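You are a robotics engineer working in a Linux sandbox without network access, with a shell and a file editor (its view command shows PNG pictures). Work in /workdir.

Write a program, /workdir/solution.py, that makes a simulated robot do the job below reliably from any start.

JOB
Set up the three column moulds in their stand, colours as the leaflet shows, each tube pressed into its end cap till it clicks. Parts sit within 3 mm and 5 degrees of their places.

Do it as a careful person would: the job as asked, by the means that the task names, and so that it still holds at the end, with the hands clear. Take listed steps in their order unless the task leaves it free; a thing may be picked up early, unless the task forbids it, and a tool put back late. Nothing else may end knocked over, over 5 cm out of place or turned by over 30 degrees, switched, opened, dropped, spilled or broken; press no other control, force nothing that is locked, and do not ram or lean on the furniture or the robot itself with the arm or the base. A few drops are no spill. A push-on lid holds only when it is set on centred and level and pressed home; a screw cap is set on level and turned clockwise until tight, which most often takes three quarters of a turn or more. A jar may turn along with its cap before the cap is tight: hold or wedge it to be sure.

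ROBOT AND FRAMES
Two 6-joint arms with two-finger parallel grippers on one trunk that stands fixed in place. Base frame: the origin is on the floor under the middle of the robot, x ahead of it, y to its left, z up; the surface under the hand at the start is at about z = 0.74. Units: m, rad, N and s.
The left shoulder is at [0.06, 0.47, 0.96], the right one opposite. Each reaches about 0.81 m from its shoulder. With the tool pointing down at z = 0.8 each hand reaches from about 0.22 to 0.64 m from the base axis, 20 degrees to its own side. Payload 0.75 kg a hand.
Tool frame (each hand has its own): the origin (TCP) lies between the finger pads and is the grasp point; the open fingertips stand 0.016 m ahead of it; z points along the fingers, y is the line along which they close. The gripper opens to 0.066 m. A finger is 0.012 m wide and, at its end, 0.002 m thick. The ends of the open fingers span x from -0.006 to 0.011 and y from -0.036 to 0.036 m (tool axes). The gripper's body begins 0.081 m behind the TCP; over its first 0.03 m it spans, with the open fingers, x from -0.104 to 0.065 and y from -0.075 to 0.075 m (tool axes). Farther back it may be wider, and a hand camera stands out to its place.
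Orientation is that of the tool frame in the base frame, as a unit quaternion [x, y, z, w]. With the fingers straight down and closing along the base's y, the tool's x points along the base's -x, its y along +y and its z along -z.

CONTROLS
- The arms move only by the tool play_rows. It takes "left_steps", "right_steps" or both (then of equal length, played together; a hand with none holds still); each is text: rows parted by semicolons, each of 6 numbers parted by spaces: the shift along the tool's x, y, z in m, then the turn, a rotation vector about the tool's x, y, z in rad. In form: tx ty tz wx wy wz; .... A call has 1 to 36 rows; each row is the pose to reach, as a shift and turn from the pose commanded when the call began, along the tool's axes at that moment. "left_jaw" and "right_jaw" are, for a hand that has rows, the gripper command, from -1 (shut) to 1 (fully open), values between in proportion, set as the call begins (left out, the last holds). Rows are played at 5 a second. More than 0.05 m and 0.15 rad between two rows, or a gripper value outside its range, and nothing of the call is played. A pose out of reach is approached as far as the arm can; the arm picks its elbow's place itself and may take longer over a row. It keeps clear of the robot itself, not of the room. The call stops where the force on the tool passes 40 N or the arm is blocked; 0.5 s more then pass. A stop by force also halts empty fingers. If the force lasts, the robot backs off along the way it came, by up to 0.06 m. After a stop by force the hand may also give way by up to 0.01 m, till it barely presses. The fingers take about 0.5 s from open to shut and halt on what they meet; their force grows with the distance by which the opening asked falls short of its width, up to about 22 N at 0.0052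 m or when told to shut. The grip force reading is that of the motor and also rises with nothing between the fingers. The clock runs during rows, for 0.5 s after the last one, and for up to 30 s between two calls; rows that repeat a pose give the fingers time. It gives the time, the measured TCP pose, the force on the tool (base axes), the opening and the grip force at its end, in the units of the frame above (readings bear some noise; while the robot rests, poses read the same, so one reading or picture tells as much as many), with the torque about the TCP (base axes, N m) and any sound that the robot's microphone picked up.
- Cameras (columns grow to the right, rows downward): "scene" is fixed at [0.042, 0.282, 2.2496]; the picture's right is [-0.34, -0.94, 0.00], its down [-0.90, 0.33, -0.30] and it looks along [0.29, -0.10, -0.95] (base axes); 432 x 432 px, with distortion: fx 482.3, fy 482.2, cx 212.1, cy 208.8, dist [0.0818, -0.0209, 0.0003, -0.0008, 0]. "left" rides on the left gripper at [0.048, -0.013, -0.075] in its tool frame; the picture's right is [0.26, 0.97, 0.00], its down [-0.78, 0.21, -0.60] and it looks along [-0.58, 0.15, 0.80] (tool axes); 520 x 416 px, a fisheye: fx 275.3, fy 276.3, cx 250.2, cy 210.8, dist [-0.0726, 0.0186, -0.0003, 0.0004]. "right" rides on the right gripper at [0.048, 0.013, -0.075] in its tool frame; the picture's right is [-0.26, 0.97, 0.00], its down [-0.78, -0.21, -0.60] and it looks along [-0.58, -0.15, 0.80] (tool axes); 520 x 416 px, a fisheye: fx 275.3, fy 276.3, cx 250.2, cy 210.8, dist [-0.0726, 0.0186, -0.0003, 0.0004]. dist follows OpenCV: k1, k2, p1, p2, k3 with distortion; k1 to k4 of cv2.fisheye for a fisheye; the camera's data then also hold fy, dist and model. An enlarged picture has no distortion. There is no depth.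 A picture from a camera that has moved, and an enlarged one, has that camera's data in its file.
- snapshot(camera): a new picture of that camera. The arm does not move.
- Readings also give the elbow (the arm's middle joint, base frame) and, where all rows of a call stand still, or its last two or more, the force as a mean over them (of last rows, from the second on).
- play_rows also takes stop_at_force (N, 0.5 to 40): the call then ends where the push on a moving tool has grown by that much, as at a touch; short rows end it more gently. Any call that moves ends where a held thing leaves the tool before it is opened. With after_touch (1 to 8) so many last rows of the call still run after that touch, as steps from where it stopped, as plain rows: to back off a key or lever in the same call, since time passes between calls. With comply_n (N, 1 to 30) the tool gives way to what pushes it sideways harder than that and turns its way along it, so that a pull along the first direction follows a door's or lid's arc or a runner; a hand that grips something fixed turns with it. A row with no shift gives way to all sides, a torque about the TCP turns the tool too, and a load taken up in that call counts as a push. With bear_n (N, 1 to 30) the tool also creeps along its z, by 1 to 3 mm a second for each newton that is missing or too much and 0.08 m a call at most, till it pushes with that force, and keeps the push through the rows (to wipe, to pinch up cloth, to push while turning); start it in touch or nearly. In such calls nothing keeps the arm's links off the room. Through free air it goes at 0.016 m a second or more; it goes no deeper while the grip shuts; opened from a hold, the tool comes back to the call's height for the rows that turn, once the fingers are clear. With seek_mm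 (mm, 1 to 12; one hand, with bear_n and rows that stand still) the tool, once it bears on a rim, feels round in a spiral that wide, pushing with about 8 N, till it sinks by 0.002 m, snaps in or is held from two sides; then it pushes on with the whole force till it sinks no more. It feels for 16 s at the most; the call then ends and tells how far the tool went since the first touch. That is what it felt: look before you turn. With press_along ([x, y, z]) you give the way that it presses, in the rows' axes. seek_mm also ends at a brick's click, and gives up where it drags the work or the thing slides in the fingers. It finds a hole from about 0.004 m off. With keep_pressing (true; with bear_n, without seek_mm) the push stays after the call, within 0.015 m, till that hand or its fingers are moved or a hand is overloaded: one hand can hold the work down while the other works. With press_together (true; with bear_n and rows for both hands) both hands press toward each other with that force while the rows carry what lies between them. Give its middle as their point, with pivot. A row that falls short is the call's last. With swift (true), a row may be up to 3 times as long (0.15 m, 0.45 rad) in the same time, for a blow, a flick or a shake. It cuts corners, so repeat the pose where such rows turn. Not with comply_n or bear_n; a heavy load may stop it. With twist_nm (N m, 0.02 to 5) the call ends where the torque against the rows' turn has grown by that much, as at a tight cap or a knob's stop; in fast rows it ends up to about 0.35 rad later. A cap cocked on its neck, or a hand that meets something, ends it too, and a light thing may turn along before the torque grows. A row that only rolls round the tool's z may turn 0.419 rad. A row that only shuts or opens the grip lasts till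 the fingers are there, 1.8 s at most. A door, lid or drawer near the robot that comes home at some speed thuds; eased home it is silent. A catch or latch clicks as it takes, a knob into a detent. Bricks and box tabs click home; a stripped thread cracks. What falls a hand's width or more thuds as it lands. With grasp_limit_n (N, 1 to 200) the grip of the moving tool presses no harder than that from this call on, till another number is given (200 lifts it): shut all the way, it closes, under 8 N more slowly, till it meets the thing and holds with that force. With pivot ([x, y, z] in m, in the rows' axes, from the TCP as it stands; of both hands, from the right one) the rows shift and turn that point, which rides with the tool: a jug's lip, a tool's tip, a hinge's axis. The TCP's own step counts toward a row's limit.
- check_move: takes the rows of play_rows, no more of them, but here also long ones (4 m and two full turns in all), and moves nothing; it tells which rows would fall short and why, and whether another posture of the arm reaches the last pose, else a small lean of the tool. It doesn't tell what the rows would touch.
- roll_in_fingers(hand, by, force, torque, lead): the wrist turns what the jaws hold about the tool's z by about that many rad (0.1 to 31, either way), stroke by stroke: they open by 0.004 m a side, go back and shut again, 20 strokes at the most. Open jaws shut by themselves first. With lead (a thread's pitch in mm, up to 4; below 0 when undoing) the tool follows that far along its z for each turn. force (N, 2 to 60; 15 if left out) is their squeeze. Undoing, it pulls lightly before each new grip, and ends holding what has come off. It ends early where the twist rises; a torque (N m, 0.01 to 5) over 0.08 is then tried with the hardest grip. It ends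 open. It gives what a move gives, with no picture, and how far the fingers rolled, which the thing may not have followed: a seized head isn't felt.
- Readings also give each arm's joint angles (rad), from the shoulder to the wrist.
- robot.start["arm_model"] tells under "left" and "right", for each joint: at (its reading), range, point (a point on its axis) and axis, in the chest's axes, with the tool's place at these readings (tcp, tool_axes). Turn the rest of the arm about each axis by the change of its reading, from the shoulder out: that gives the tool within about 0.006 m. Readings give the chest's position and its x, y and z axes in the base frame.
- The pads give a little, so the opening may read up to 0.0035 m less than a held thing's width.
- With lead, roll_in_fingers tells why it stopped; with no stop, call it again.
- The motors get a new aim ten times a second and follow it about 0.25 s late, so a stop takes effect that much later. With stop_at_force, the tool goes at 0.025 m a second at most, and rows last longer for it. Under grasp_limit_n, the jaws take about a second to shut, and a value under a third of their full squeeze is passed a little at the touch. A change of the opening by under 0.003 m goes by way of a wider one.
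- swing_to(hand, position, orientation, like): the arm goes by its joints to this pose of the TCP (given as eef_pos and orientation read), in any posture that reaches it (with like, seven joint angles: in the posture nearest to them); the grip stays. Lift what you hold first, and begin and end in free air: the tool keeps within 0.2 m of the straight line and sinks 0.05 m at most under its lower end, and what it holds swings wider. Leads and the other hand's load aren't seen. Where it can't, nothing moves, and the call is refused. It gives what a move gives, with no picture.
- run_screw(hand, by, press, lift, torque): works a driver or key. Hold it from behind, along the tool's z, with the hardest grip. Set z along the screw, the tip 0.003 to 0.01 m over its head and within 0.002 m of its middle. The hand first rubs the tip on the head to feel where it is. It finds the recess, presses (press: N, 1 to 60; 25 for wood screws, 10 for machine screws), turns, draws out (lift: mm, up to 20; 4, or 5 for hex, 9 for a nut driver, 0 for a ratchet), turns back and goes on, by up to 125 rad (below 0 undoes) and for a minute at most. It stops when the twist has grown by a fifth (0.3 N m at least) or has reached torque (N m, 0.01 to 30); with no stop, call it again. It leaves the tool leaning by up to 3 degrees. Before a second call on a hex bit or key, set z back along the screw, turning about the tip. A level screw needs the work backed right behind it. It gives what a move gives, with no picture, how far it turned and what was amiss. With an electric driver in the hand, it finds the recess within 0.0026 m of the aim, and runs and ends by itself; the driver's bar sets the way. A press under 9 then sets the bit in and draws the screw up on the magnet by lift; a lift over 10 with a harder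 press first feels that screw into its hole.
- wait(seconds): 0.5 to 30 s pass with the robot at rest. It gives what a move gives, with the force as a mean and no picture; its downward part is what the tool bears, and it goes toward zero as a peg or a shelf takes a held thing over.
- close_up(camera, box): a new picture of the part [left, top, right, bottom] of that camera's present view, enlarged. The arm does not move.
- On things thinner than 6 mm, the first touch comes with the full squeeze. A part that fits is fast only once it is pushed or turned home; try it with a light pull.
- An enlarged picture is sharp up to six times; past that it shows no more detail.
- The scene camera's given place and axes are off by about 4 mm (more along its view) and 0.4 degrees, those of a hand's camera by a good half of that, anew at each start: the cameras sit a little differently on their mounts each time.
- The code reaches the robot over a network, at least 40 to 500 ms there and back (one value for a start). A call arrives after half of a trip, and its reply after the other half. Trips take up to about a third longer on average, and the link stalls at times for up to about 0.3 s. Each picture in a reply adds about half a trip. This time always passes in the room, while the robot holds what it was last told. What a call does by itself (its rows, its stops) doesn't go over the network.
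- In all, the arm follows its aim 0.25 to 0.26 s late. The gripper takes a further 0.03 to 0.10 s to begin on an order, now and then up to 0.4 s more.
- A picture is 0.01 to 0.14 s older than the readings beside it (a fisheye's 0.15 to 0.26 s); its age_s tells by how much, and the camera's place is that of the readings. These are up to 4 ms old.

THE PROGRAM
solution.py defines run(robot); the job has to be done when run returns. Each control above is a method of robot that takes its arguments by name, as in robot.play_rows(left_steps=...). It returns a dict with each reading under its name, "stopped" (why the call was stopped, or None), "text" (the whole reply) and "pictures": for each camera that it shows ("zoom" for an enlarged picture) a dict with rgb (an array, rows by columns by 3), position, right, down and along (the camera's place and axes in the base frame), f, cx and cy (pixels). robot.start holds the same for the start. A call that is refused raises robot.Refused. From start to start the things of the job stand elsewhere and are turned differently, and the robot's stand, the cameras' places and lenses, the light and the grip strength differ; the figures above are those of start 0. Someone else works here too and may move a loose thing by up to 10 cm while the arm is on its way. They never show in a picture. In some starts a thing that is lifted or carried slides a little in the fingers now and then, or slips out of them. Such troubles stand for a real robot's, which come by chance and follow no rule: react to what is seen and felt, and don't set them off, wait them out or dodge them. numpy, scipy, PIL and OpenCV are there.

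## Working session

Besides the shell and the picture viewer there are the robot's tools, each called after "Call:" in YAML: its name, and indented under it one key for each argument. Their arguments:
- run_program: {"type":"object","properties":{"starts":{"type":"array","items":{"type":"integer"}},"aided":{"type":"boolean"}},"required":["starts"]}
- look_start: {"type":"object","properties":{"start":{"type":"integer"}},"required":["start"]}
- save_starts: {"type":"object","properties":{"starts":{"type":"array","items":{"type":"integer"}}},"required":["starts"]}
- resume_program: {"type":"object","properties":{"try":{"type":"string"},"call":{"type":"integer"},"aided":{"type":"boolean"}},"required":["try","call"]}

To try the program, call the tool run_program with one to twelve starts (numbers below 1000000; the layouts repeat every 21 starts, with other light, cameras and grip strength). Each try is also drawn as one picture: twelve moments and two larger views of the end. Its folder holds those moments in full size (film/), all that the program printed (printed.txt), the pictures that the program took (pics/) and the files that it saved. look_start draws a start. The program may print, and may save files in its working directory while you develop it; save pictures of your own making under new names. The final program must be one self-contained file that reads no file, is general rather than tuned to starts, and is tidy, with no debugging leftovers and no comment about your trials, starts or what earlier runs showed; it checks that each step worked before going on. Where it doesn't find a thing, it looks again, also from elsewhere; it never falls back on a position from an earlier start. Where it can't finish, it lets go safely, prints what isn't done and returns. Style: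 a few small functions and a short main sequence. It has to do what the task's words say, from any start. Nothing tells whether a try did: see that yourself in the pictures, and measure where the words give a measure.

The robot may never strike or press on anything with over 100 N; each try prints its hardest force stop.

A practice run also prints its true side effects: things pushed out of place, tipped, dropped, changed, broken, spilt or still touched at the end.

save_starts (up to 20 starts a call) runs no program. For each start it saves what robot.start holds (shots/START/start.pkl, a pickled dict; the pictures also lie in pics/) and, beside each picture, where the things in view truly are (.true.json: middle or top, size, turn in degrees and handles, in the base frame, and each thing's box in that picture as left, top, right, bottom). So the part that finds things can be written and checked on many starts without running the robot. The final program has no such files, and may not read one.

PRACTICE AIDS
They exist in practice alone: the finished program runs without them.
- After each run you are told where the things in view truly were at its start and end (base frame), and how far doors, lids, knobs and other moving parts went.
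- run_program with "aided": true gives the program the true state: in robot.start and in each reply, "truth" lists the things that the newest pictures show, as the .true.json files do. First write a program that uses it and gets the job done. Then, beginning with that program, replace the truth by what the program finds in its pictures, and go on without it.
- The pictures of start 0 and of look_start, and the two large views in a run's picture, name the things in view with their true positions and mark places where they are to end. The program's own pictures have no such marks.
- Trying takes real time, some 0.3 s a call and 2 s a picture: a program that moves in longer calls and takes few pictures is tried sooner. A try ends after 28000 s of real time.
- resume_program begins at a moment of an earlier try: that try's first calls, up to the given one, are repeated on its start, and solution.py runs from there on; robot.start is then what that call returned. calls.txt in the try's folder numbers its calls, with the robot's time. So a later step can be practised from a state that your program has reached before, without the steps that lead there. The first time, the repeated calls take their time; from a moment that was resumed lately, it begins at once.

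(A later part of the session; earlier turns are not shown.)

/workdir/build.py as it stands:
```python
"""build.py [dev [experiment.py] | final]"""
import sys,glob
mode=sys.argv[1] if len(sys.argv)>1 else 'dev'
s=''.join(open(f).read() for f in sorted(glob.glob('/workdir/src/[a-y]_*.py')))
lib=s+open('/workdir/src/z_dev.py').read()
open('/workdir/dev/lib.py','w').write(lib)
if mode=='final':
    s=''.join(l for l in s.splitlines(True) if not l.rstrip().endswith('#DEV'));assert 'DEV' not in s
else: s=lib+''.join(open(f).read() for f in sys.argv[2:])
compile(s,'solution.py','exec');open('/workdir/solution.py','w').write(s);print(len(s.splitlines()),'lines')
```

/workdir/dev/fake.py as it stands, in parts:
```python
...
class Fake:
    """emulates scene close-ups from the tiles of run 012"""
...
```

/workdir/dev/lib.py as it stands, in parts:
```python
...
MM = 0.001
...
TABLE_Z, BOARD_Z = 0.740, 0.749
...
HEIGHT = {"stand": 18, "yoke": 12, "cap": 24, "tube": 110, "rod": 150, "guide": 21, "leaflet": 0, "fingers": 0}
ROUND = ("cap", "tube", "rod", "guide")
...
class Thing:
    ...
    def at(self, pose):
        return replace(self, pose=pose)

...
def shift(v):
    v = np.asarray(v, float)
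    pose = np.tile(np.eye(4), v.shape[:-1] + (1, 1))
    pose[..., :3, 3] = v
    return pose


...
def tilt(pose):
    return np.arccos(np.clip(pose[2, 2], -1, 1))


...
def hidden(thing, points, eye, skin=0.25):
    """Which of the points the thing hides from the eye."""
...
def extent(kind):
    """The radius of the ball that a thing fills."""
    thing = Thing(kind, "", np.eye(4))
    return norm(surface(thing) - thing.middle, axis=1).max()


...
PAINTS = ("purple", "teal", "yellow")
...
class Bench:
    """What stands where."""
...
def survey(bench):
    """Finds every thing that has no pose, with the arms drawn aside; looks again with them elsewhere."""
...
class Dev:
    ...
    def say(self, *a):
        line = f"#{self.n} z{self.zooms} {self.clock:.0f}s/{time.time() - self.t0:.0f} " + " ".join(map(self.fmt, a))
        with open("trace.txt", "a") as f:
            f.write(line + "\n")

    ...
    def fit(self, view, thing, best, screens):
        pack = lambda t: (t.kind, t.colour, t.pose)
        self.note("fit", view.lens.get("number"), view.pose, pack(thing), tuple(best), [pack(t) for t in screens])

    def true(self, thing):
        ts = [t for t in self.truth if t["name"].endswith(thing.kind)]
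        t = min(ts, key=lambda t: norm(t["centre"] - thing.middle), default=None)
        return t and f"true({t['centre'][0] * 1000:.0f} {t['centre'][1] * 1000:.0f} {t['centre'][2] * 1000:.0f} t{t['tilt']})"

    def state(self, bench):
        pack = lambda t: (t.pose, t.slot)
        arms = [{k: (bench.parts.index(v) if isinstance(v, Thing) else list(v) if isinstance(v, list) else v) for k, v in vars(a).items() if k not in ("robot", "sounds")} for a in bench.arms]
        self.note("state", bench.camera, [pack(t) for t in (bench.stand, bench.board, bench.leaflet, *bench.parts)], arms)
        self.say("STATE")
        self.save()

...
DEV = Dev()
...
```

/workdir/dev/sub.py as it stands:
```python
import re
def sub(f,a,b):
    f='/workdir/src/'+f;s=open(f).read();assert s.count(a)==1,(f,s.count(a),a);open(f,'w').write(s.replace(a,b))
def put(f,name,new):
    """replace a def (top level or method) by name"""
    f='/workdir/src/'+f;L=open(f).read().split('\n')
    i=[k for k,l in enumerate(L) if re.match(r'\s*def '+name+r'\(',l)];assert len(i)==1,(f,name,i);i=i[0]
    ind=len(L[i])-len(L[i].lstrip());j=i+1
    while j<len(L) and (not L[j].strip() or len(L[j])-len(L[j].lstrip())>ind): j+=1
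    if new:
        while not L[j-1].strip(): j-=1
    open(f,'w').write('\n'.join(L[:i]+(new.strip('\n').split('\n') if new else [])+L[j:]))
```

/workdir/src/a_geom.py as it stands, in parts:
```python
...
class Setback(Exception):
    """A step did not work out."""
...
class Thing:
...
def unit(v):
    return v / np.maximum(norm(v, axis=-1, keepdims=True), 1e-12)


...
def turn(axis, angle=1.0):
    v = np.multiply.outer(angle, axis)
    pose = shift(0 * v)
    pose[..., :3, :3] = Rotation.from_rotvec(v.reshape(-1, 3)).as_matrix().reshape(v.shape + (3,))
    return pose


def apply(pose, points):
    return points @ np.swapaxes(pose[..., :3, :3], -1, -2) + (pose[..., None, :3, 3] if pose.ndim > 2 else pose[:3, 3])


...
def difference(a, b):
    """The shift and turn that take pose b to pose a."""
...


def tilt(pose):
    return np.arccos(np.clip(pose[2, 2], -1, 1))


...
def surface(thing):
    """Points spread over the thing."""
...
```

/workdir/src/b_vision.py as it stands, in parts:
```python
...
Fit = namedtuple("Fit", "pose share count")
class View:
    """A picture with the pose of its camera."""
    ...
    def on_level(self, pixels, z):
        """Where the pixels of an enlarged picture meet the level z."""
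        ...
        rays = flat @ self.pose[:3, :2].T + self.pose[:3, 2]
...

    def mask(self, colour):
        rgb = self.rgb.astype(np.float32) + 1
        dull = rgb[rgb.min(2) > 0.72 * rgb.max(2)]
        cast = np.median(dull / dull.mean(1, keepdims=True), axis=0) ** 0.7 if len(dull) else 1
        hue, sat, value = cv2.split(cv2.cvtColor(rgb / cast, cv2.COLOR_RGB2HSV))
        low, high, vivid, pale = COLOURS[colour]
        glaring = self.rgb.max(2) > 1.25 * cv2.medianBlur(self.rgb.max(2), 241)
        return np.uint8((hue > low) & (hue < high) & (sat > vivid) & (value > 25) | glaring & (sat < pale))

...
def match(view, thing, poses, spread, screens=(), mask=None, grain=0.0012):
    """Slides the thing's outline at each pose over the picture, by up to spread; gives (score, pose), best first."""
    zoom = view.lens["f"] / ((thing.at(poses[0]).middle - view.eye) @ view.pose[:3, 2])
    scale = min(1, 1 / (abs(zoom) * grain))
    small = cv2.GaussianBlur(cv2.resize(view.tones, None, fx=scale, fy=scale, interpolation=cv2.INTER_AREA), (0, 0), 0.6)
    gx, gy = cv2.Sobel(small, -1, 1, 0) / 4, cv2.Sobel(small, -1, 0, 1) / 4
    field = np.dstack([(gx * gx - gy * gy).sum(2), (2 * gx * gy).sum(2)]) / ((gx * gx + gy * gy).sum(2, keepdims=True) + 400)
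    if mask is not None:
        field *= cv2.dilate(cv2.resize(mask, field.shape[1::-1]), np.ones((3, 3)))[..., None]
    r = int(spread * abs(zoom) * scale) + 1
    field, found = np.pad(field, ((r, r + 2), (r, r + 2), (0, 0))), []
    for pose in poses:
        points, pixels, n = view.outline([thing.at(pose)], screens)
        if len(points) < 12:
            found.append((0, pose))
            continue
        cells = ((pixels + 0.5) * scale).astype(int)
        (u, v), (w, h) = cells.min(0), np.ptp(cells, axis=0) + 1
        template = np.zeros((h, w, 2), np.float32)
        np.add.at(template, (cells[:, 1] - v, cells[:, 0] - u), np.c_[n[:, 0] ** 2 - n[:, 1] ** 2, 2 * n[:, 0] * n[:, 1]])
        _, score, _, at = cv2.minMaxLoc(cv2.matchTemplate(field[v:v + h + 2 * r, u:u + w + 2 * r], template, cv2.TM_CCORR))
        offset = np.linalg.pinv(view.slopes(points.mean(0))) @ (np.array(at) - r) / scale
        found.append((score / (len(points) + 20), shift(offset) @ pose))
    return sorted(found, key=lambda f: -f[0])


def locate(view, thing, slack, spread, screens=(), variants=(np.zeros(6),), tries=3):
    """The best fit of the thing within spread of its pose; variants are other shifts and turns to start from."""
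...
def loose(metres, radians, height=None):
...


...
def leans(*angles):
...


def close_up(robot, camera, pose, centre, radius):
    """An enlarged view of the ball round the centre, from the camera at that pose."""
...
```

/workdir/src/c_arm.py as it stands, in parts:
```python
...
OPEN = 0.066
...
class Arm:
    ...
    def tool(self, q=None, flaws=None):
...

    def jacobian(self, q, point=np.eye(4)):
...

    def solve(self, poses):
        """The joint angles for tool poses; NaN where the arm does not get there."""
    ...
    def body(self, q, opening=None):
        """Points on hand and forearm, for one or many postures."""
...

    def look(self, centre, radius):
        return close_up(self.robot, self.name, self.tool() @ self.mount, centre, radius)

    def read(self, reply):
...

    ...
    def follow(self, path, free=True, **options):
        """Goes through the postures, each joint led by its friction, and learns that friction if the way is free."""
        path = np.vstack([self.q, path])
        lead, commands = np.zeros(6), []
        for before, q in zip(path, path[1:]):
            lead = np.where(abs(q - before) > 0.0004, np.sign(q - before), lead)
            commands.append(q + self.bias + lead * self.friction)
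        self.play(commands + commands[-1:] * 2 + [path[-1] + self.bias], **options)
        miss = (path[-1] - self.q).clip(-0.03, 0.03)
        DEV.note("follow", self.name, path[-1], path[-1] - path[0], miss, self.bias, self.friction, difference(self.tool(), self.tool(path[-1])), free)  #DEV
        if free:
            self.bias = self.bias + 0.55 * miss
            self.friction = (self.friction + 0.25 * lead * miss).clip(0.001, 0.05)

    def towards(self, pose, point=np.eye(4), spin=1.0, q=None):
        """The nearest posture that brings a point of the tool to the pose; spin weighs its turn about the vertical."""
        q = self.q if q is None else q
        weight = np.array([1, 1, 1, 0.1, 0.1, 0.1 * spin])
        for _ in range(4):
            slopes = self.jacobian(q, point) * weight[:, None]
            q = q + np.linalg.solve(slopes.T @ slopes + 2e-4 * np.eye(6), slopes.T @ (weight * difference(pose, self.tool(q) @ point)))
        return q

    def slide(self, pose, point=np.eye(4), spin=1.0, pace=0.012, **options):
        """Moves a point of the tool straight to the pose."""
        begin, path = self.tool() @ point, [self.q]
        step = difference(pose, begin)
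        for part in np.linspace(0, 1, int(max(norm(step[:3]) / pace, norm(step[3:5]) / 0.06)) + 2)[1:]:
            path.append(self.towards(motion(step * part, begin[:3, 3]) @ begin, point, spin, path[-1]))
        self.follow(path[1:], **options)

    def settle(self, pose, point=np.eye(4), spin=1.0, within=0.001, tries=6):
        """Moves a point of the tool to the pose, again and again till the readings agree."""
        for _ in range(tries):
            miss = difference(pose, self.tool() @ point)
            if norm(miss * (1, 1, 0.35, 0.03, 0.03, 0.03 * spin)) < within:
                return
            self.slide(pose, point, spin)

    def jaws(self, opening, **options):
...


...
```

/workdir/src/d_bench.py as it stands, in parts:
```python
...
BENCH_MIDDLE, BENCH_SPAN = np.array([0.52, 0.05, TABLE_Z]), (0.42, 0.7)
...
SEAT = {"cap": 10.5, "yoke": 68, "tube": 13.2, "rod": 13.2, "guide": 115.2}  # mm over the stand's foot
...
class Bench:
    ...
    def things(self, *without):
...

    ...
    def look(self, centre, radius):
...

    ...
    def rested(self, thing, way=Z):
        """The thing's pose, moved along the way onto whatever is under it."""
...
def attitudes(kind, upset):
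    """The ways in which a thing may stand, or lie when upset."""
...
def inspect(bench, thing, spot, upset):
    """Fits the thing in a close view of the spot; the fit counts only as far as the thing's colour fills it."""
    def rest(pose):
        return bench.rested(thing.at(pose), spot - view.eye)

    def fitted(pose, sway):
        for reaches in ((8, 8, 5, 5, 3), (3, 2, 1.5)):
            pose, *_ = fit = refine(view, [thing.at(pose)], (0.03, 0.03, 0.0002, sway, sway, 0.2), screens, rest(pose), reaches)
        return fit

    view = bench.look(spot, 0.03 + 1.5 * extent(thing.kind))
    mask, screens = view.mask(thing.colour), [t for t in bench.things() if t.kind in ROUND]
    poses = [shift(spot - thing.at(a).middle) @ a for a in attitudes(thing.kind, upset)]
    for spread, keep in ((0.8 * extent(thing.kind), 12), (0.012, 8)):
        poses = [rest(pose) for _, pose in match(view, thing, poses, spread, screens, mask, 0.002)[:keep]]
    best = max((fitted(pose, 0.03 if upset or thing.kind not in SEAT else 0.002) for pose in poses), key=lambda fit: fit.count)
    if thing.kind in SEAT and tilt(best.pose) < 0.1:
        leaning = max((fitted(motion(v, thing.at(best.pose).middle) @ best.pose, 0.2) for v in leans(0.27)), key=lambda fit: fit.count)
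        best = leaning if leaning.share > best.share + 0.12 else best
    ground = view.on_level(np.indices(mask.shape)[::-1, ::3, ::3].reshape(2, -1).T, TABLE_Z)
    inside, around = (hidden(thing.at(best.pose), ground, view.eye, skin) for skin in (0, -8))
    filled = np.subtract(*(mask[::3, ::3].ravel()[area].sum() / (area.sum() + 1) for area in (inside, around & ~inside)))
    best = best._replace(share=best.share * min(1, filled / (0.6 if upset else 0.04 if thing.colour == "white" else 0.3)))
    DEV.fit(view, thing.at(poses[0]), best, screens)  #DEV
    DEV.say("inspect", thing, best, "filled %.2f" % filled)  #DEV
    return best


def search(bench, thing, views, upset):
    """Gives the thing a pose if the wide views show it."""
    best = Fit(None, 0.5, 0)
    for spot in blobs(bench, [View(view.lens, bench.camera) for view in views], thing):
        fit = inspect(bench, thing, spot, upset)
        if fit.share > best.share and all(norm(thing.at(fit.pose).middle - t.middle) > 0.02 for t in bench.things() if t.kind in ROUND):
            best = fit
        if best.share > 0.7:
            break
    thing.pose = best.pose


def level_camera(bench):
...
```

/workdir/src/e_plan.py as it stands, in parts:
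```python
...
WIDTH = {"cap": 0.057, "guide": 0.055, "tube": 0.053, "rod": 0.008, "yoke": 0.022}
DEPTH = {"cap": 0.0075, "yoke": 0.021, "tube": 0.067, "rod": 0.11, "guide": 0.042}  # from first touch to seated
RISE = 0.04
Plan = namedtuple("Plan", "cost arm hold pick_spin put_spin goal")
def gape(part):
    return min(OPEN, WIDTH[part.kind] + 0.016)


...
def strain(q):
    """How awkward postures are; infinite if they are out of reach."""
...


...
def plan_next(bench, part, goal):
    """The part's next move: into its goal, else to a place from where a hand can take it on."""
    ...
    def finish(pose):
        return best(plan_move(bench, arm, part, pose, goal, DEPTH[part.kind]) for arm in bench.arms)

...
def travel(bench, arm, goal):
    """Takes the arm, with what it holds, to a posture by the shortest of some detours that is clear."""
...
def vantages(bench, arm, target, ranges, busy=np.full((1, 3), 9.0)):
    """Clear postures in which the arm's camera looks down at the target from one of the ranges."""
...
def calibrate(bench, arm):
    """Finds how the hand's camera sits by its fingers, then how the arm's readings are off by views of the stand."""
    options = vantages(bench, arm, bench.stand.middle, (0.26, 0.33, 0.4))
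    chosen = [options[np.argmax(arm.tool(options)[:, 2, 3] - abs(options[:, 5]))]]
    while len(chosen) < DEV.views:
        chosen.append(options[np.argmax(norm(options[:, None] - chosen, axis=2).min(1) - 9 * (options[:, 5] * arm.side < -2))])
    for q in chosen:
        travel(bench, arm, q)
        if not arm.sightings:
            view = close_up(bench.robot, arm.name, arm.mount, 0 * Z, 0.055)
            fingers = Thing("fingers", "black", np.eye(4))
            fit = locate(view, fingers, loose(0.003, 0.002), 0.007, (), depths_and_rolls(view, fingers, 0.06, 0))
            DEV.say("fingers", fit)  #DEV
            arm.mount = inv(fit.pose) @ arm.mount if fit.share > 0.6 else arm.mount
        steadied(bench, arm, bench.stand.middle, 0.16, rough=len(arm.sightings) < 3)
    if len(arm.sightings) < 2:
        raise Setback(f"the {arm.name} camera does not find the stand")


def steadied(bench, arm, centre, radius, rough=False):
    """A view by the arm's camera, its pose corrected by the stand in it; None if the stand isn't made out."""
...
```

```bash
cd /workdir && cat > /tmp/ed.py <<'E'
import sys;sys.path.insert(0,'/workdir/dev')
from sub import *
put('d_bench.py','blobs','''
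def candidates(bench, view, thing, upset):
    """Scored poses at which the thing's outline and colour show in a wide view, outside the known things."""
    mask, step = view.mask(thing.colour), 0.08 if thing.kind in ROUND else 0.2
    pixels = np.argwhere(mask)[:, ::-1]
    for known in bench.things(bench.board, *[bench.stand] * upset):
        covered = hidden(known, view.on_level(pixels, TABLE_Z), view.eye, -3)
        mask[tuple(pixels[covered].T[::-1])], pixels = 0, pixels[~covered]
    level = BOARD_Z + (0.015 if upset else HEIGHT[thing.kind] * MM / 2)
    cells, counts = np.unique(np.round(view.on_level(pixels, level)[:, :2] / step) * step, axis=0, return_counts=True)
    cells = cells[(counts > 25) & (abs(cells - BENCH_MIDDLE[:2]) < BENCH_SPAN).all(1)]
    scored = [(0, shift((*cell, level) - thing.at(a).middle) @ a) for cell in cells for a in attitudes(thing.kind, upset)]
    for spread, grain in ((0.6 * step, 0.003), (0.015, 0.0015)):
        scored = match(view, thing, [pose for _, pose in scored], spread, mask=mask, grain=grain)[:30]
        scored = [(score, bench.rested(thing.at(pose), pose[:3, 3] - view.eye)) for score, pose in scored]
    return scored
''')
put('d_bench.py','search','''
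def search(bench, thing, views, upset):
    """Gives the thing a pose if the wide views show it."""
    scored = [s for view in views for s in candidates(bench, View(view.lens, bench.camera), thing, upset)]
    best, taken, tried = Fit(None, 0.52, 0), [t.middle for t in bench.things() if t.kind in ROUND], []
    for _, pose in sorted(scored, key=lambda s: -s[0]):
        spot = thing.at(pose).middle
        if best.share < 0.7 and len(tried) < 4 and all(norm(spot - other) > 0.03 for other in tried + taken):
            tried.append(spot)
            best = max(best, inspect(bench, thing, spot, upset), key=lambda fit: fit.share)
    thing.pose = best.pose
''')
sub('d_bench.py','view = bench.look(spot, 0.03 + 1.5 * extent(thing.kind))','view = bench.look(spot, 0.03 + 1.2 * extent(thing.kind))')
sub('d_bench.py','((0.8 * extent(thing.kind), 12), (0.012, 8))','((0.5 * extent(thing.kind), 12), (0.012, 8))')
sub('d_bench.py','if thing.kind in SEAT and tilt(best.pose) < 0.1:','if thing.kind in ("cap", "guide", "yoke") and tilt(best.pose) < 0.1:')
sub('b_vision.py','''    zoom = view.lens["f"] /''','''    if not poses:
        return []
    zoom = view.lens["f"] /''')
sub('b_vision.py','cv2.medianBlur(self.rgb.max(2), 241)','cv2.medianBlur(self.rgb.max(2), 255)')
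E
python3 /tmp/ed.py; python3 build.py dev; cd dev; rm /tmp/w/trace.txt;export OMP_NUM_THREADS=1; (python3 fake.py 1 43 44 45 46 47 49 & python3 fake.py 2 52 55 56 57 60 61; wait) 2>&1 | tail -30
```

```text
965 lines
52 21s z22 pty | yellow guide [-1.2 -0.2 -3.5] t0/10 s0.76
55 32s z26 pty
56 43s z26 pty
57 33s z32 pty
60 25s z22 pty
61 26s z22 pty
43 34s z32 pty | teal rod [1.3 1.4 1.1] t96/97 s0.58
44 36s z29 pty
45 33s z26 pty
46 28s z26 pty
47 26s z22 pty | white tube [4.5 0.6 0. ] t0/0 s0.97 | orange cap [5.4 0.2 0. ] t0/0 s0.85 | teal guide [-5.4  1.3  0.5] t0/0 s0.80
49 27s z23 pty
```

```bash
cd /workdir
cat > /tmp/ed.py <<'E'
import sys;sys.path.insert(0,'/workdir/dev')
from sub import *
sub('c_arm.py','''    def look(self, centre, radius):''','''    def screens(self):
        """The hand as things that hide others."""
        fingers = self.tool() @ shift(X * 0.003) @ turn(Z, np.array([0, np.pi])) @ shift(Y * self.width / 2)
        return [Thing("palm", "black", self.tool()), *(Thing("finger", "black", pose) for pose in fingers)]

    def look(self, centre, radius):''')
sub('c_arm.py','''            self.friction = (self.friction + 0.25 * lead * miss).clip(0.001, 0.05)
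''','''        if free and abs(path[-1] - path[0]).max() < 0.15:
            self.friction = (self.friction + 0.25 * lead * miss).clip(0.001, 0.05)
''')
sub('e_plan.py','DEV.views','3')
sub('e_plan.py','WIDTH[part.kind] + 0.016','WIDTH[part.kind] + 0.024')
sub('e_plan.py','''DEPTH = {"cap": 0.0075, "yoke": 0.021, "tube": 0.067, "rod": 0.11, "guide": 0.042}  # from first touch to seated
''','''# What a part goes into or over on its way down, and how high over its seat it is when it gets there.
GATES = {"cap": [("stand", 0.0075)], "yoke": [("stand", 0.021)], "tube": [("yoke", 0.067), ("cap", 0.0213)],
         "rod": [("tube", 0.11)], "guide": [("rod", 0.042), ("tube", 0.008)]}
''')
sub('e_plan.py','DEPTH[part.kind]','GATES[part.kind][0][1]')
E
python3 /tmp/ed.py; cat > src/f_job.py <<'E'


# ---------------------------------------------------------------- the job

def make_way(bench, arm, postures):
    """Draws the other arm aside if it is near any of the postures."""
    other = bench.other(arm)
    if cKDTree(np.vstack(arm.body(postures))).query(other.body(other.q))[0].min() < 0.06:
        travel(bench, other, other.parked)


def best_vantage(bench, part, plan, postures):
    """The posture from which the other hand's camera sees most of the part as it goes into its place."""
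    arm, watcher = plan.arm, bench.other(plan.arm)
    entering = part.at(shift(Z * GATES[part.kind][0][1]) @ plan.goal)
    busy = np.vstack([*arm.body(postures, OPEN), surface(entering) + Z * 0.03])
    options = vantages(bench, watcher, entering.pose[:3, 3], np.add((0.15, 0.19, 0.24, 0.3), 0.8 * extent(part.kind)), busy)
    hand = arm.body(postures[-1], WIDTH[part.kind])

    def merit(q):
        eye = (watcher.tool(q) @ watcher.mount)[:3, 3]
        clear = cKDTree(unit(hand - eye)).query(unit(surface(entering) - eye))[0] > 0.05
        sight = eye - entering.pose[:3, 3]
        return clear.mean() - 2 * norm(sight) - abs(unit(sight)[2] - 0.8) - 0.04 * norm(q - watcher.q) - 0.05 * strain(q)

    if not len(options):
        raise Setback(f"there is no view of the place for the {part}")
    return max(options, key=merit)


def eyed(bench, arm, part, slack, spread, variants=leans()):
    """The part's pose as the camera of the hand over it shows it."""
    view = arm.look((part.middle + arm.tool()[:3, 3]) / 2, 0.03 + extent(part.kind))
    fit = locate(view, part, slack, spread, bench.things(part, bench.board) + arm.screens()[1:], variants)
    DEV.say("eyed", part, fit, difference(fit.pose, part.pose))  #DEV
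    if fit.share < 0.5:
        part.pose = None
        raise Setback(f"the {part} is not where it was")
    return fit.pose


def take(bench, part, plan):
    """Picks up the part under the hand."""
    arm = plan.arm

    def grasp(rise):
        return shift(Z * rise) @ part.pose @ plan.pick_spin @ plan.hold

    part.pose = eyed(bench, arm, part, loose(0.008, 0.1, 0.003), 0.02, leans(0.2) if part.kind in ("cap", "guide") else leans())
    arm.settle(grasp(0.02), within=0.002)
    part.pose = eyed(bench, arm, part, loose(0.003, 0.03), 0.004)
    arm.settle(grasp(0))
    arm.jaws(0)
    DEV.say("shut %.4f" % arm.width, difference(arm.tool(), grasp(0)))  #DEV
    arm.held, arm.grip = part, inv(arm.tool()) @ part.pose
    arm.slide(grasp(RISE))
    check_grip(arm)
    part.pose = arm.tool() @ arm.grip
    if part.kind != "rod":
        arm.grip = inv(arm.tool()) @ eyed(bench, arm, part, loose(0.003, 0.06), 0.005, leans(0.1))


def check_grip(arm):
    if abs(arm.width + 0.002 - WIDTH[arm.held.kind]) > (0.0035 if arm.held.kind == "rod" else 0.007):
        part, arm.held.pose, arm.held = arm.held, None, None
        raise Setback(f"the {part} is not in the fingers")


def watch(bench, arm, eye, part, target, height):
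    """Fits the target and the part in the other hand's view; gives where the part is at that height over its seat."""
    wanted = shift(Z * height) @ bench.seat(part.kind, part.slot)
    view = close_up(bench.robot, bench.other(arm).name, eye, part.middle - Z * 0.02, 0.045 + extent(part.kind))
    screens = bench.things(part, target, bench.board) + arm.screens()
    seen = locate(view, target, loose(0.001, 0.01, 0.0003), 0.003, screens + [part])
    fit = locate(view, part, loose(0.003, 0.05), 0.008, screens + [target], leans(0.08))
    DEV.say("watch", target.kind, "%.2f" % seen.share, difference(seen.pose, target.pose), part.kind, "%.2f" % fit.share, difference(fit.pose, part.pose))  #DEV
    if fit.share < 0.45:
        raise Setback(f"the {part} can't be made out over its place")
    part.pose = fit.pose
    if arm.held:
        arm.grip = inv(arm.tool()) @ fit.pose
    if seen.share > 0.45:
        wanted[:3, 3] = apply(seen.pose @ inv(target.pose if target is bench.stand else bench.seat(target.kind, target.slot)), wanted[:3, 3])
    DEV.say("   off", difference(part.pose, wanted), arm.force)  #DEV
    return wanted


def thread(bench, arm, eye, target, height):
    """Lines the held part up just over the target and lowers it till it has gone in."""
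    part = arm.held
    spin = 4 if part.kind == "yoke" else 0.02

    def look():
        check_grip(arm)
        part.pose = arm.tool() @ arm.grip
        return watch(bench, arm, eye, part, target, height)

    mouth = look()
    for _ in range(5):
        for _ in range(3):
            arm.settle(shift(Z * 0.004) @ mouth, arm.grip, spin, 0.0004)
            mouth = look()
            if norm(difference(part.pose, mouth) * (1, 1, 0, 0.02, 0.02, 0.03 * spin)) < 0.0006:
                break
        arm.slide(shift(Z * -0.007) @ mouth, arm.grip, spin, 0.002, free=False)
        mouth = look()
        if part.pose[2, 3] < mouth[2, 3] - 0.004:
            return mouth
    raise Setback(f"the {part} does not go into its place")


def release(arm):
    part, arm.held = arm.held, None
    part.pose = arm.tool() @ arm.grip
    arm.jaws(gape(part))
    arm.slide(shift(Z * RISE) @ arm.tool())


def move(bench, part, slot):
    """Takes the part one move on toward its slot; sets its slot once it is seen to be seated."""
    seat = bench.seat(part.kind, slot)
    plan = plan_next(bench, part, seat)
    arm, watcher, final = plan.arm, bench.other(plan.arm), plan.goal is seat
    top = max(RISE, final * GATES[part.kind][0][1] + 0.02)
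    postures = arm.solve(np.array([shift(Z * rise) @ pose @ plan.hold for pose, rises in (
        (part.pose @ plan.pick_spin, (RISE, 0)), (plan.goal @ plan.put_spin, (top, 0.002, top - 0.018))) for rise in rises]))
    make_way(bench, arm, postures[:2] if final else postures)
    travel(bench, arm, postures[0])
    arm.jaws(gape(part))
    if final:
        travel(bench, watcher, best_vantage(bench, part, plan, postures))
        view = steadied(bench, watcher, bench.stand.middle, 0.16)
    take(bench, part, plan)
    travel(bench, arm, arm.towards(shift(Z * top) @ plan.goal @ plan.put_spin @ inv(plan.pick_spin), arm.grip, q=postures[2]))
    check_grip(arm)
    if not final:
        arm.settle(shift(Z * 0.006) @ plan.goal, arm.grip, 0)
        arm.slide(plan.goal, arm.grip, 0, 0.002, free=False)
        return release(arm)
    part.slot = slot
    for kind, height in GATES[part.kind]:
        target = next(t for t in (bench.stand, *bench.parts) if t.kind == kind and (t.slot == slot or kind not in ROUND))
        mouth = thread(bench, arm, view.pose, target, height)
    arm.slide(shift(Z * -height) @ mouth, arm.grip, 0, 0.004, free=False)
    release(arm)
    watch(bench, arm, view.pose, part, target, 0)
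    DEV.say("PLACED", part, difference(part.pose, seat), DEV.true(part))  #DEV


def run(robot):
    pass
E
python3 - <<'E'
import sys;sys.path.insert(0,'/workdir/dev')
from sub import *
put('c_arm.py','towards','''
    def towards(self, pose, point=np.eye(4), spin=1.0, q=None):
        """The nearest posture that brings a point of the tool to the pose; spin weighs its turn about the vertical."""
        q = self.q if q is None else q
        weight = np.array([1, 1, 1, 0.1, 0.1, 0.1 * spin])
        for _ in range(4):
            slopes, miss = self.jacobian(q, point) * weight[:, None], weight * offset(pose, self.tool(q) @ point, spin)
            q = q + np.linalg.solve(slopes.T @ slopes + 2e-4 * np.eye(6), slopes.T @ miss)
        return q
''')
sub('c_arm.py','step = difference(pose, begin)','step = offset(pose, begin, spin)')
sub('c_arm.py','miss = difference(pose, self.tool() @ point)','miss = offset(pose, self.tool() @ point, spin)')
sub('a_geom.py','''def tilt(pose):''','''def offset(a, b, spin=0):
    """Like difference, for things that look the same after half a turn about their axis or, without spin, any turn."""
    if not spin:
        return np.r_[a[:3, 3] - b[:3, 3], np.cross(b[:3, 2], a[:3, 2])]
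    return min(difference(a, b), difference(a @ turn(Z, np.pi), b), key=norm)


def tilt(pose):''')
sub('f_job.py','else 0.02\n','else 0\n')
sub('f_job.py','norm(difference(part.pose, mouth)','norm(offset(part.pose, mouth, spin)')
sub('f_job.py','difference(part.pose, wanted)','offset(part.pose, wanted, part.kind == "yoke")')
sub('f_job.py','difference(part.pose, seat)','offset(part.pose, seat)')
s=open('/workdir/src/b_vision.py').read().replace('offset','gap');open('/workdir/src/b_vision.py','w').write(s)
E
cat > dev/x4.py <<'E'
def experiment(robot):
    bench=Bench(robot)
    survey(bench)
    for arm in bench.arms:
        calibrate(bench,arm)
        if arm.side>0: travel(bench,arm,arm.parked)
    DEV.state(bench)
    for slot in (2,1,0):
        part=min((p for p in bench.parts if p.kind=='cap' and p.slot is None),key=lambda p:norm(p.middle-bench.stand.middle))
        while part.slot is None: move(bench,part,slot)
        DEV.state(bench)
    move(bench,bench.parts[0],1)
    DEV.state(bench)
E
python3 build.py dev dev/x4.py; cat > dev/p1.py <<'E'
from fake import *
for n in map(int,sys.argv[1:]):
    f=Fake.__new__(Fake);f.start=pickle.load(open(f'/workdir/runs/012_start{n}/start.pkl','rb'));b=Bench(f)
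    b.camera,ps=pickle.load(open(f'/tmp/w/survey{n}.pkl','rb'))
    for t,p in zip((b.stand,b.board,b.leaflet,*b.parts),ps): t.pose=p
    o=f'{n}:';t0=time.time()
    for kind in SEAT:
        for slot in ((1,) if kind=='yoke' else (2,1,0) if kind in('cap','tube') else (0,1,2)):
            part=min((p for p in b.parts if p.kind==kind and p.slot is None and (p.colour not in PAINTS or p.colour==PAINTS[slot])),key=lambda p:norm(p.middle-b.stand.middle))
            o+=f' {kind}{slot}'
            for k in range(4):
                seat=b.seat(kind,slot)
                try: plan=plan_next(b,part,seat)
                except Setback as e: o+=' FAIL';break
                z=plan.hold[:3,2];o+=f'[{plan.arm.name[0]}{plan.cost:.1f} h{plan.hold[2,3]*1000:.0f} {np.degrees(np.arctan2(z[0],-z[2])):.0f}]'
                if plan.goal is seat:
                    top=max(RISE,GATES[kind][0][1]+.02);postures = plan.arm.solve(np.array([shift(Z * rise) @ pose @ plan.hold for pose, rises in ((part.pose @ plan.pick_spin, (RISE, 0)), (plan.goal @ plan.put_spin, (top, 0.002, top - 0.018))) for rise in rises]))
                    try: best_vantage(b,part,plan,postures)
                    except Setback: o+='NOVIEW'
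                    break
                part.pose=plan.goal
            part.pose,part.slot=seat,slot
    print(o,'%.0fs'%(time.time()-t0))
E
mkdir -p dev/data; cp /tmp/w/survey*.pkl dev/data/; cd dev; export OMP_NUM_THREADS=1; (python3 p1.py 43 44 47 & python3 p1.py 55 57 61; wait) 2>&1 | tail -30
```

```text
1140 lines
43: cap2[l2.0 h28 32] cap1[l1.9 h28 24] cap0[l1.7 h27 8] yoke1[l0.6 h17 16] tube2[l0.4 h108 40] tube1[l0.2 h108 24] tube0[l3.8 h102 -48][l0.1 h108 16] rod0[r3.3 h137 24][l0.2 h138 32] rod1 FAIL rod2[r0.7 h138 48] guide0[l6.7 h25 56] guide1[r4.2 h25 56] guide2[r1.5 h26 40] 5s
44: cap2[l1.8 h25 -24] cap1[l1.7 h26 -16] cap0[l1.4 h26 -16] yoke1[l0.5 h15 -8] tube2[l0.2 h108 24] tube1[l0.1 h108 16] tube0[l3.7 h102 -48][l0.1 h108 16] rod0[l5.4 h129 -72] rod1[r1.6 h130 -64] rod2[r0.8 h138 48] guide0[l1.2 h26 24] guide1[r3.9 h25 56] guide2[r1.7 h26 40] 5s
47: cap2[r6.7 h27 48] cap1[l2.2 h28 40] cap0[l3.5 h23 -40] yoke1[r0.7 h17 24] tube2[l1.6 h108 56] tube1[l0.7 h108 48] tube0[l0.3 h108 32] rod0[r1.1 h131 -56] rod1[r0.5 h138 40] rod2[r0.5 h137 24] guide0[r2.5 h26 48] guide1[r1.6 h22 -32] guide2[r1.5 h26 24] 3s
55: cap2[l1.9 h24 -32] cap1[l1.8 h28 16] cap0[l1.5 h26 -16] yoke1[l0.5 h17 16] tube2[l0.3 h108 32] tube1[l0.1 h108 24] tube0[l0.1 h108 16] rod0[l0.3 h138 32]NOVIEW rod1[r7.5 h107 -64][l0.3 h138 32] rod2[r1.1 h138 56] guide0[l1.2 h26 24] guide1[r5.0 h24 -16][l1.2 h26 24] guide2[r1.6 h26 48] 11s
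57: cap2[l1.8 h25 -24] cap1[l1.7 h25 -24] cap0[l1.5 h26 -16] yoke1[l0.6 h15 -8] tube2[l0.2 h108 24] tube1[l0.1 h108 16] tube0[l6.1 h88 88][l0.1 h108 16] rod0[r1.4 h130 -64] rod1[r0.8 h132 -48] rod2[l0.3 h138 32] guide0[r3.8 h26 48] guide1[r1.3 h26 40] guide2[r1.5 h22 -32] 5s
61: cap2[l6.8 h26 -16][r3.3 h27 48] cap1[l2.4 h28 40] cap0[l3.5 h23 -40] yoke1[l1.3 h12 -40] tube2[l1.9 h108 64] tube1[l0.7 h108 48] tube0[l0.4 h108 32] rod0[r4.0 h138 40][l0.4 h138 40] rod1[r1.6 h137 64] rod2[r0.8 h138 48] guide0[r5.2 h24 -16][l1.4 h26 40] guide1[r3.3 h20 -48] guide2[r1.6 h26 40] 8s
```

Call:
run_program:
  starts: [0,44,6]
  aided: true

```text
start 0: the program ran to its end; ended at 343 s after 158 calls; force stops 0; side effects: cm cap0 is still touched; picture: runs/013_start0/film.png
truly, at the start (base frame, m): yoke middle [0.397, 0.12, 0.765], turned -90.0 degrees; end cap middle [0.397, 0.335, 0.761], turned -90.0 degrees; pull-through rod middle [0.462, -0.184, 0.824], turned -102.0 degrees; rod guide middle [0.472, -0.376, 0.75], turned 19.0 degrees; end cap middle [0.397, 0.421, 0.761], turned -90.0 degrees; pull-through rod middle [0.586, -0.074, 0.824], turned 91.0 degrees; rod guide middle [0.31, 0.029, 0.754], turned -112.0 degrees; end cap middle [0.378, 0.53, 0.761], turned -121.0 degrees; pull-through rod middle [0.38, -0.179, 0.824], turned -141.0 degrees; rod guide middle [0.608, -0.2, 0.759], turned 102.0 degrees; mould tube middle [0.542, 0.335, 0.804], turned 90.0 degrees; mould tube middle [0.545, 0.454, 0.804], turned 87.0 degrees; mould tube middle [0.53, 0.619, 0.795], turned 7.0 degrees; column mould board middle [0.482, 0.12, 0.749], turned -90.0 degrees; column stand middle [0.552, 0.12, 0.793], turned -90.0 degrees; leaflet middle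 [0.772, 0.211, 0.873], turned -83.0 degrees
truly, at the end (base frame, m): yoke middle [0.397, 0.12, 0.765], turned -90.0 degrees; end cap middle [0.554, 0.044, 0.779], turned -39.0 degrees; pull-through rod middle [0.462, -0.184, 0.824], turned -102.0 degrees; rod guide middle [0.472, -0.376, 0.75], turned 19.0 degrees; end cap middle [0.397, 0.421, 0.761], turned -90.0 degrees; pull-through rod middle [0.586, -0.074, 0.824], turned 91.0 degrees; rod guide middle [0.31, 0.029, 0.754], turned -112.0 degrees; end cap middle [0.378, 0.53, 0.761], turned -121.0 degrees; pull-through rod middle [0.38, -0.179, 0.824], turned -141.0 degrees; rod guide middle [0.608, -0.2, 0.759], turned 102.0 degrees; mould tube middle [0.542, 0.335, 0.804], turned 90.0 degrees; mould tube middle [0.545, 0.454, 0.804], turned 87.0 degrees; mould tube middle [0.53, 0.619, 0.795], turned 7.0 degrees; column stand middle [0.552, 0.12, 0.793], turned -90.0 degrees; column mould board middle [0.482, 0.12, 0.749], turned -90.0 degrees; leaflet middle [0.772, 0.211, 0.873], turned -83.0 degrees
Traceback (most recent call last):
  File "solution.py", line 1121, in run
    (globals().get("experiment") or job)(spy)
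    ~~~~~~~~~~~~~~~~~~~~~~~~~~~~~~~~~~~~^^^^^
  File "solution.py", line 1137, in experiment
    while part.slot is None: move(bench,part,slot)
                             ~~~~^^^^^^^^^^^^^^^^^
  File "solution.py", line 1018, in move
    mouth = thread(bench, arm, view.pose, target, height)
  File "solution.py", line 984, in thread
    raise Setback(f"the {part} does not go into its place")
<run_path>.Setback: the orange cap does not go into its place

start 44: the program ran to its end; ended at 335 s after 151 calls; force stops 0; side effects: none; picture: runs/013_start44/film.png
truly, at the start (base frame, m): yoke middle [0.347, 0.12, 0.765], turned -90.0 degrees; end cap middle [0.347, 0.335, 0.761], turned -90.0 degrees; pull-through rod middle [0.555, -0.146, 0.824], turned -37.0 degrees; rod guide middle [0.341, -0.095, 0.759], turned 129.0 degrees; end cap middle [0.347, 0.421, 0.761], turned -90.0 degrees; pull-through rod middle [0.442, -0.269, 0.824], turned 57.0 degrees; rod guide middle [0.31, -0.28, 0.759], turned 64.0 degrees; end cap middle [0.378, 0.562, 0.758], turned 89.0 degrees; pull-through rod middle [0.569, -0.371, 0.815], turned -101.0 degrees; rod guide middle [0.416, -0.368, 0.75], turned 128.0 degrees; mould tube middle [0.492, 0.335, 0.804], turned 90.0 degrees; mould tube middle [0.492, 0.421, 0.804], turned 90.0 degrees; mould tube middle [0.512, 0.62, 0.766], turned 1.0 degrees; column mould board middle [0.432, 0.12, 0.749], turned -90.0 degrees; column stand middle [0.502, 0.12, 0.793], turned -90.0 degrees; leaflet middle [0.73, 0.086, 0.873], turned -90.0 degrees
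truly, at the end (base frame, m): yoke middle [0.347, 0.12, 0.765], turned -90.0 degrees; end cap middle [0.502, 0.047, 0.771], turned 58.0 degrees; pull-through rod middle [0.555, -0.146, 0.824], turned -37.0 degrees; rod guide middle [0.341, -0.095, 0.759], turned 129.0 degrees; end cap middle [0.501, 0.12, 0.771], turned -79.0 degrees; pull-through rod middle [0.442, -0.269, 0.824], turned 57.0 degrees; rod guide middle [0.31, -0.28, 0.759], turned 64.0 degrees; end cap middle [0.497, 0.19, 0.777], turned -78.0 degrees; pull-through rod middle [0.569, -0.371, 0.815], turned -101.0 degrees; rod guide middle [0.416, -0.368, 0.75], turned 128.0 degrees; mould tube middle [0.492, 0.335, 0.804], turned 90.0 degrees; mould tube middle [0.492, 0.421, 0.804], turned 90.0 degrees; mould tube middle [0.512, 0.62, 0.766], turned 1.0 degrees; column stand middle [0.502, 0.12, 0.793], turned -90.0 degrees; column mould board middle [0.432, 0.12, 0.749], turned -90.0 degrees; leaflet middle [0.73, 0.086, 0.873], turned -90.0 degrees
Traceback (most recent call last):
  File "solution.py", line 1121, in run
    (globals().get("experiment") or job)(spy)
    ~~~~~~~~~~~~~~~~~~~~~~~~~~~~~~~~~~~~^^^^^
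  File "solution.py", line 1137, in experiment
    while part.slot is None: move(bench,part,slot)
                             ~~~~^^^^^^^^^^^^^^^^^
  File "solution.py", line 1021, in move
    watch(bench, arm, view.pose, part, target, 0)
    ~~~~~^^^^^^^^^^^^^^^^^^^^^^^^^^^^^^^^^^^^^^^^
  File "solution.py", line 953, in watch
    raise Setback(f"the {part} can't be made out over its place")
<run_path>.Setback: the orange cap can't be made out over its place

start 6: the program ran to its end; ended at 382 s after 194 calls; force stops 0; side effects: none; picture: runs/013_start6/film.png
truly, at the start (base frame, m): yoke middle [0.397, 0.02, 0.765], turned -90.0 degrees; end cap middle [0.397, 0.235, 0.761], turned -90.0 degrees; pull-through rod middle [0.491, -0.393, 0.824], turned 149.0 degrees; rod guide middle [0.622, -0.307, 0.759], turned 114.0 degrees; end cap middle [0.397, 0.321, 0.761], turned -90.0 degrees; pull-through rod middle [0.615, -0.459, 0.815], turned 66.0 degrees; rod guide middle [0.321, -0.366, 0.756], turned 8.0 degrees; end cap middle [0.397, 0.407, 0.761], turned -90.0 degrees; pull-through rod middle [0.345, -0.215, 0.824], turned -93.0 degrees; rod guide middle [0.424, -0.296, 0.759], turned 104.0 degrees; mould tube middle [0.542, 0.235, 0.804], turned 90.0 degrees; mould tube middle [0.542, 0.321, 0.804], turned 90.0 degrees; mould tube middle [0.635, 0.527, 0.795], turned -167.0 degrees; column mould board middle [0.482, 0.02, 0.749], turned -90.0 degrees; column stand middle [0.552, 0.02, 0.793], turned -90.0 degrees
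truly, at the end (base frame, m): yoke middle [0.552, 0.02, 0.823], turned -90.0 degrees; end cap middle [0.552, -0.053, 0.771], turned -159.0 degrees; pull-through rod middle [0.491, -0.393, 0.824], turned 148.0 degrees; rod guide middle [0.622, -0.307, 0.759], turned 114.0 degrees; end cap middle [0.552, 0.019, 0.771], turned 150.0 degrees; pull-through rod middle [0.615, -0.459, 0.815], turned 66.0 degrees; rod guide middle [0.321, -0.366, 0.756], turned 8.0 degrees; end cap middle [0.554, 0.092, 0.775], turned -68.0 degrees; pull-through rod middle [0.345, -0.215, 0.824], turned -93.0 degrees; rod guide middle [0.424, -0.296, 0.759], turned 104.0 degrees; mould tube middle [0.542, 0.235, 0.804], turned 90.0 degrees; mould tube middle [0.542, 0.321, 0.804], turned 90.0 degrees; mould tube middle [0.635, 0.527, 0.795], turned -167.0 degrees; column stand middle [0.552, 0.02, 0.793], turned -90.0 degrees; column mould board middle [0.482, 0.02, 0.749], turned -90.0 degrees; leaflet middle [0.793, 0.003, 0.873], turned -93.0 degrees
```

```bash
cd /workdir; cat > tr.sh <<'E'
#!/bin/bash
# tr.sh run [grep -v pattern] : trace without survey
grep -v "inspect\|FOUND\|${2:-travel}" /workdir/runs/$1/trace.txt | cut -c1-${3:-190}
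E
chmod +x tr.sh; ./tr.sh 013_start0 | head -70; for s in 44 6; do ./tr.sh 013_start$s | tail -5; done
```

```text
#28 z25 58s/70 fingers fit[(-1.5 1.0 -0.5 t0.1) s0.99 n150]
#29 z26 58s/73 steadied left 0.90 <-1.3 -2.6 0.4|-0.8 -2.6 -1.6>
#32 z27 71s/82 steadied left 0.92 <-3.9 -0.8 -2.1|0.1 0.1 -0.2>
#35 z28 88s/91 steadied left 0.84 <0.5 0.0 0.7|-0.5 -0.2 -0.4>
#40 z29 112s/103 fingers fit[(1.0 2.7 0.3 t0.0) s0.97 n142]
#41 z30 112s/105 steadied right 0.95 <-3.0 6.5 5.1|4.6 1.9 -4.9>
#44 z31 126s/113 steadied right 0.95 <-4.8 -0.9 -3.8|-0.7 -0.2 -0.1>
#47 z32 144s/124 steadied right 0.90 <-0.4 0.2 -0.3|0.2 0.3 0.4>
#47 z32 144s/124 STATE
#47 z32 144s/124 plan orange cap plan[1.9 left h28 lean24 goal (551.7 49.9 759.5 t0.0)]
#53 z33 174s/143 steadied right 0.87 <-1.5 -0.5 -1.0|-0.1 0.1 -0.1>
#54 z34 174s/144 eyed orange cap fit[(395.4 337.1 746.3 t0.4) s0.89 n162] <-1.1 0.1 -2.7|-0.4 0.3 0.0>
#57 z35 180s/147 eyed orange cap fit[(397.8 336.8 748.4 t0.7) s0.85 n150] <2.4 -0.3 2.1|-0.3 -0.3 0.0>
#64 z35 192s/153 shut 0.0560 <0.1 -0.1 -0.2|0.1 0.1 0.2>
#66 z36 194s/155 eyed orange cap fit[(397.1 336.3 789.2 t0.8) s0.74 n105] <0.2 -0.4 -0.0|0.1 -0.2 0.0>
#68 z37 201s/162 watch stand 0.89 <1.5 -0.9 0.3|0.0 0.0 -0.2> cap 0.83 <-0.2 2.4 -1.3|1.4 0.6 0.0>
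#68 z37 201s/162    off <0.6 4.4 29.8|1.9 0.4 -0.0> [ 3.2 -2.7  0.2]
#75 z38 212s/171 watch stand 0.86 <1.7 -1.1 0.4|0.0 0.0 -0.2> cap 0.79 <0.2 0.8 -0.1|0.2 -0.0 -0.0>
#75 z38 212s/171    off <-1.3 1.5 2.1|0.3 0.3 -0.0> [ 0.1 -0.5 -0.7]
#81 z39 221s/179 watch stand 0.87 <1.8 -1.2 0.5|0.1 0.0 -0.2> cap 0.84 <-0.1 0.2 -0.3|-0.8 0.5 0.0>
#81 z39 221s/179    off <-0.4 0.2 3.7|-0.9 0.5 0.0> [-0.1 -0.7 -0.4]
#83 z40 225s/183 watch stand 0.86 <1.7 -1.0 0.5|0.0 0.0 -0.2> cap 0.80 <0.1 -2.9 1.2|0.2 -0.6 0.0>
#83 z40 225s/183    off <2.0 -4.1 -0.3|-0.1 -0.8 0.0> [ 2.9 -2.4 -0.6]
#90 z41 236s/192 watch stand 0.84 <1.8 -1.1 0.5|0.1 0.0 -0.2> cap 0.79 <-0.1 1.3 -0.5|0.3 0.1 -0.0>
#90 z41 236s/192    off <0.5 1.6 4.0|0.2 0.0 -0.0> [-3.1  2.2 -1. ]
#97 z42 247s/201 watch stand 0.89 <1.9 -1.2 0.5|0.1 0.0 -0.2> cap 0.81 <-0.6 0.3 -0.5|0.0 0.1 0.0>
#97 z42 247s/201    off <-0.2 0.6 4.3|0.1 -0.1 0.0> [ 0.7  0.1 -1.1]
#99 z43 250s/206 watch stand 0.89 <1.9 -1.1 0.5|0.0 0.0 -0.2> cap 0.72 <0.8 -1.4 1.2|-0.3 -0.2 -0.0>
#99 z43 250s/206    off <2.7 -3.8 -0.7|-0.7 -0.5 0.0> [ 0.4 -0.6  0.9]
#104 z44 258s/213 watch stand 0.91 <1.9 -1.1 0.5|0.1 0.0 -0.2> cap 0.83 <-0.7 1.8 -1.3|-0.6 0.6 0.0>
#104 z44 258s/213    off <-0.4 1.9 2.0|-0.7 0.6 0.0> [ 1.5 -1.8 -1.3]
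#111 z45 269s/223 watch stand 0.87 <1.9 -1.2 0.5|0.1 0.0 -0.2> cap 0.81 <0.5 0.3 -0.1|1.1 -0.7 0.0>
#111 z45 269s/223    off <1.3 -1.0 5.1|0.8 -1.0 0.0> [ 3.6 -1.3 -1. ]
#116 z46 276s/229 watch stand 0.84 <2.0 -1.2 0.5|0.1 0.0 -0.2> cap 0.84 <0.2 0.5 0.1|0.2 -0.2 -0.0>
#116 z46 276s/229    off <0.0 0.6 4.6|0.4 -0.2 0.0> [-2.8  2.6 -1.1]
#118 z47 280s/234 watch stand 0.88 <1.9 -1.1 0.5|0.0 0.0 -0.2> cap 0.78 <0.1 -2.0 0.8|-0.7 0.1 -0.0>
#118 z47 280s/234    off <1.4 -3.5 -1.6|-1.1 -0.2 0.0> [ 2.  -2.2  1. ]
#125 z48 291s/244 watch stand 0.88 <1.9 -1.1 0.5|0.1 0.0 -0.2> cap 0.81 <-0.1 1.2 -0.5|-0.5 0.5 0.0>
#125 z48 291s/244    off <0.1 0.8 3.2|-0.6 0.5 0.0> [ 1.4 -1.7 -0.2]
#132 z49 302s/254 watch stand 0.89 <2.0 -1.2 0.6|0.1 -0.0 -0.2> cap 0.78 <-0.9 1.0 -0.6|0.0 0.2 -0.0>
#132 z49 302s/254    off <-1.3 0.0 3.9|-0.4 0.2 0.0> [ 2.5 -1.3 -1.7]
#135 z50 306s/258 watch stand 0.86 <2.0 -1.2 0.5|0.1 0.0 -0.2> cap 0.84 <0.7 -1.2 0.5|0.5 -0.5 -0.0>
#135 z50 306s/258    off <0.8 -1.1 4.3|0.5 -0.4 0.0> [-0.3  0.2 -1.5]
#137 z51 310s/262 watch stand 0.87 <2.0 -1.2 0.4|0.0 0.0 -0.2> cap 0.75 <0.5 -2.0 1.2|-0.2 -0.3 0.0>
#137 z51 310s/262    off <1.8 -3.7 -1.0|-0.7 -0.5 0.0> [ 1.7 -0.8  3.5]
#143 z52 319s/270 watch stand 0.88 <2.0 -1.1 0.5|0.1 0.0 -0.2> cap 0.80 <-0.5 1.9 -1.1|-0.3 0.5 -0.0>
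#143 z52 319s/270    off <-0.4 2.0 2.6|-0.4 0.5 0.0> [-2.4  0.9 -0.4]
#150 z53 330s/279 watch stand 0.86 <2.0 -1.2 0.5|0.1 0.0 -0.2> cap 0.85 <0.3 0.5 -0.2|0.9 -0.5 -0.0>
#150 z53 330s/279    off <0.1 1.2 4.7|1.1 -0.6 0.0> [-3.1  1.9 -1.3]
#156 z54 339s/288 watch stand 0.88 <2.0 -1.2 0.5|0.1 -0.0 -0.2> cap 0.86 <-0.2 -0.1 -0.1|-0.9 0.5 0.0>
#156 z54 339s/288    off <-0.5 -0.3 4.1|-1.0 0.6 0.0> [-1.   1.2 -0.8]
#158 z55 343s/292 watch stand 0.89 <1.9 -1.1 0.4|0.0 -0.0 -0.2> cap 0.78 <0.3 -2.3 1.3|0.2 -0.6 0.0>
#158 z55 343s/292    off <2.2 -3.3 -0.5|-0.2 -0.8 0.0> [ 1.  -1.7  0.1]
#158 z55 343s/292 Traceback (most recent call last):
  File "solution.py", line 1121, in run
    (globals().get("experiment") or job)(spy)
    ~~~~~~~~~~~~~~~~~~~~~~~~~~~~~~~~~~~~^^^^^
  File "solution.py", line 1137, in experiment
    while part.slot is None: move(bench,part,slot)
                             ~~~~^^^^^^^^^^^^^^^^^
  File "solution.py", line 1018, in move
    mouth = thread(bench, arm, view.pose, target, height)
  File "solution.py", line 984, in thread
    raise Setback(f"the {part} does not go into its place")
<run_path>.Setback: the orange cap does not go into its place

#158 z55 343s/292 END {'play_rows': 178, 'close_up': 56}
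  File "solution.py", line 953, in watch
    raise Setback(f"the {part} can't be made out over its place")
<run_path>.Setback: the orange cap can't be made out over its place

#151 z61 335s/287 END {'play_rows': 161, 'close_up': 59}
#194 z67 382s/332 watch stand 0.77 <-0.2 -0.2 -0.1|-0.2 0.0 0.1> yoke 0.89 <-0.1 -0.2 -3.7|0.2 0.6 0.1>
#194 z67 382s/332    off <0.2 -0.4 -0.4|0.0 0.4 0.1> [ 2.5 -3.9  0.2]
#194 z67 382s/332 PLACED wooden yoke <-0.0 -0.4 -0.4|0.0 0.4 -0.0> true(552 20 823 t0)
#194 z67 382s/332 STATE
#194 z67 382s/332 END {'play_rows': 209, 'close_up': 60}
```

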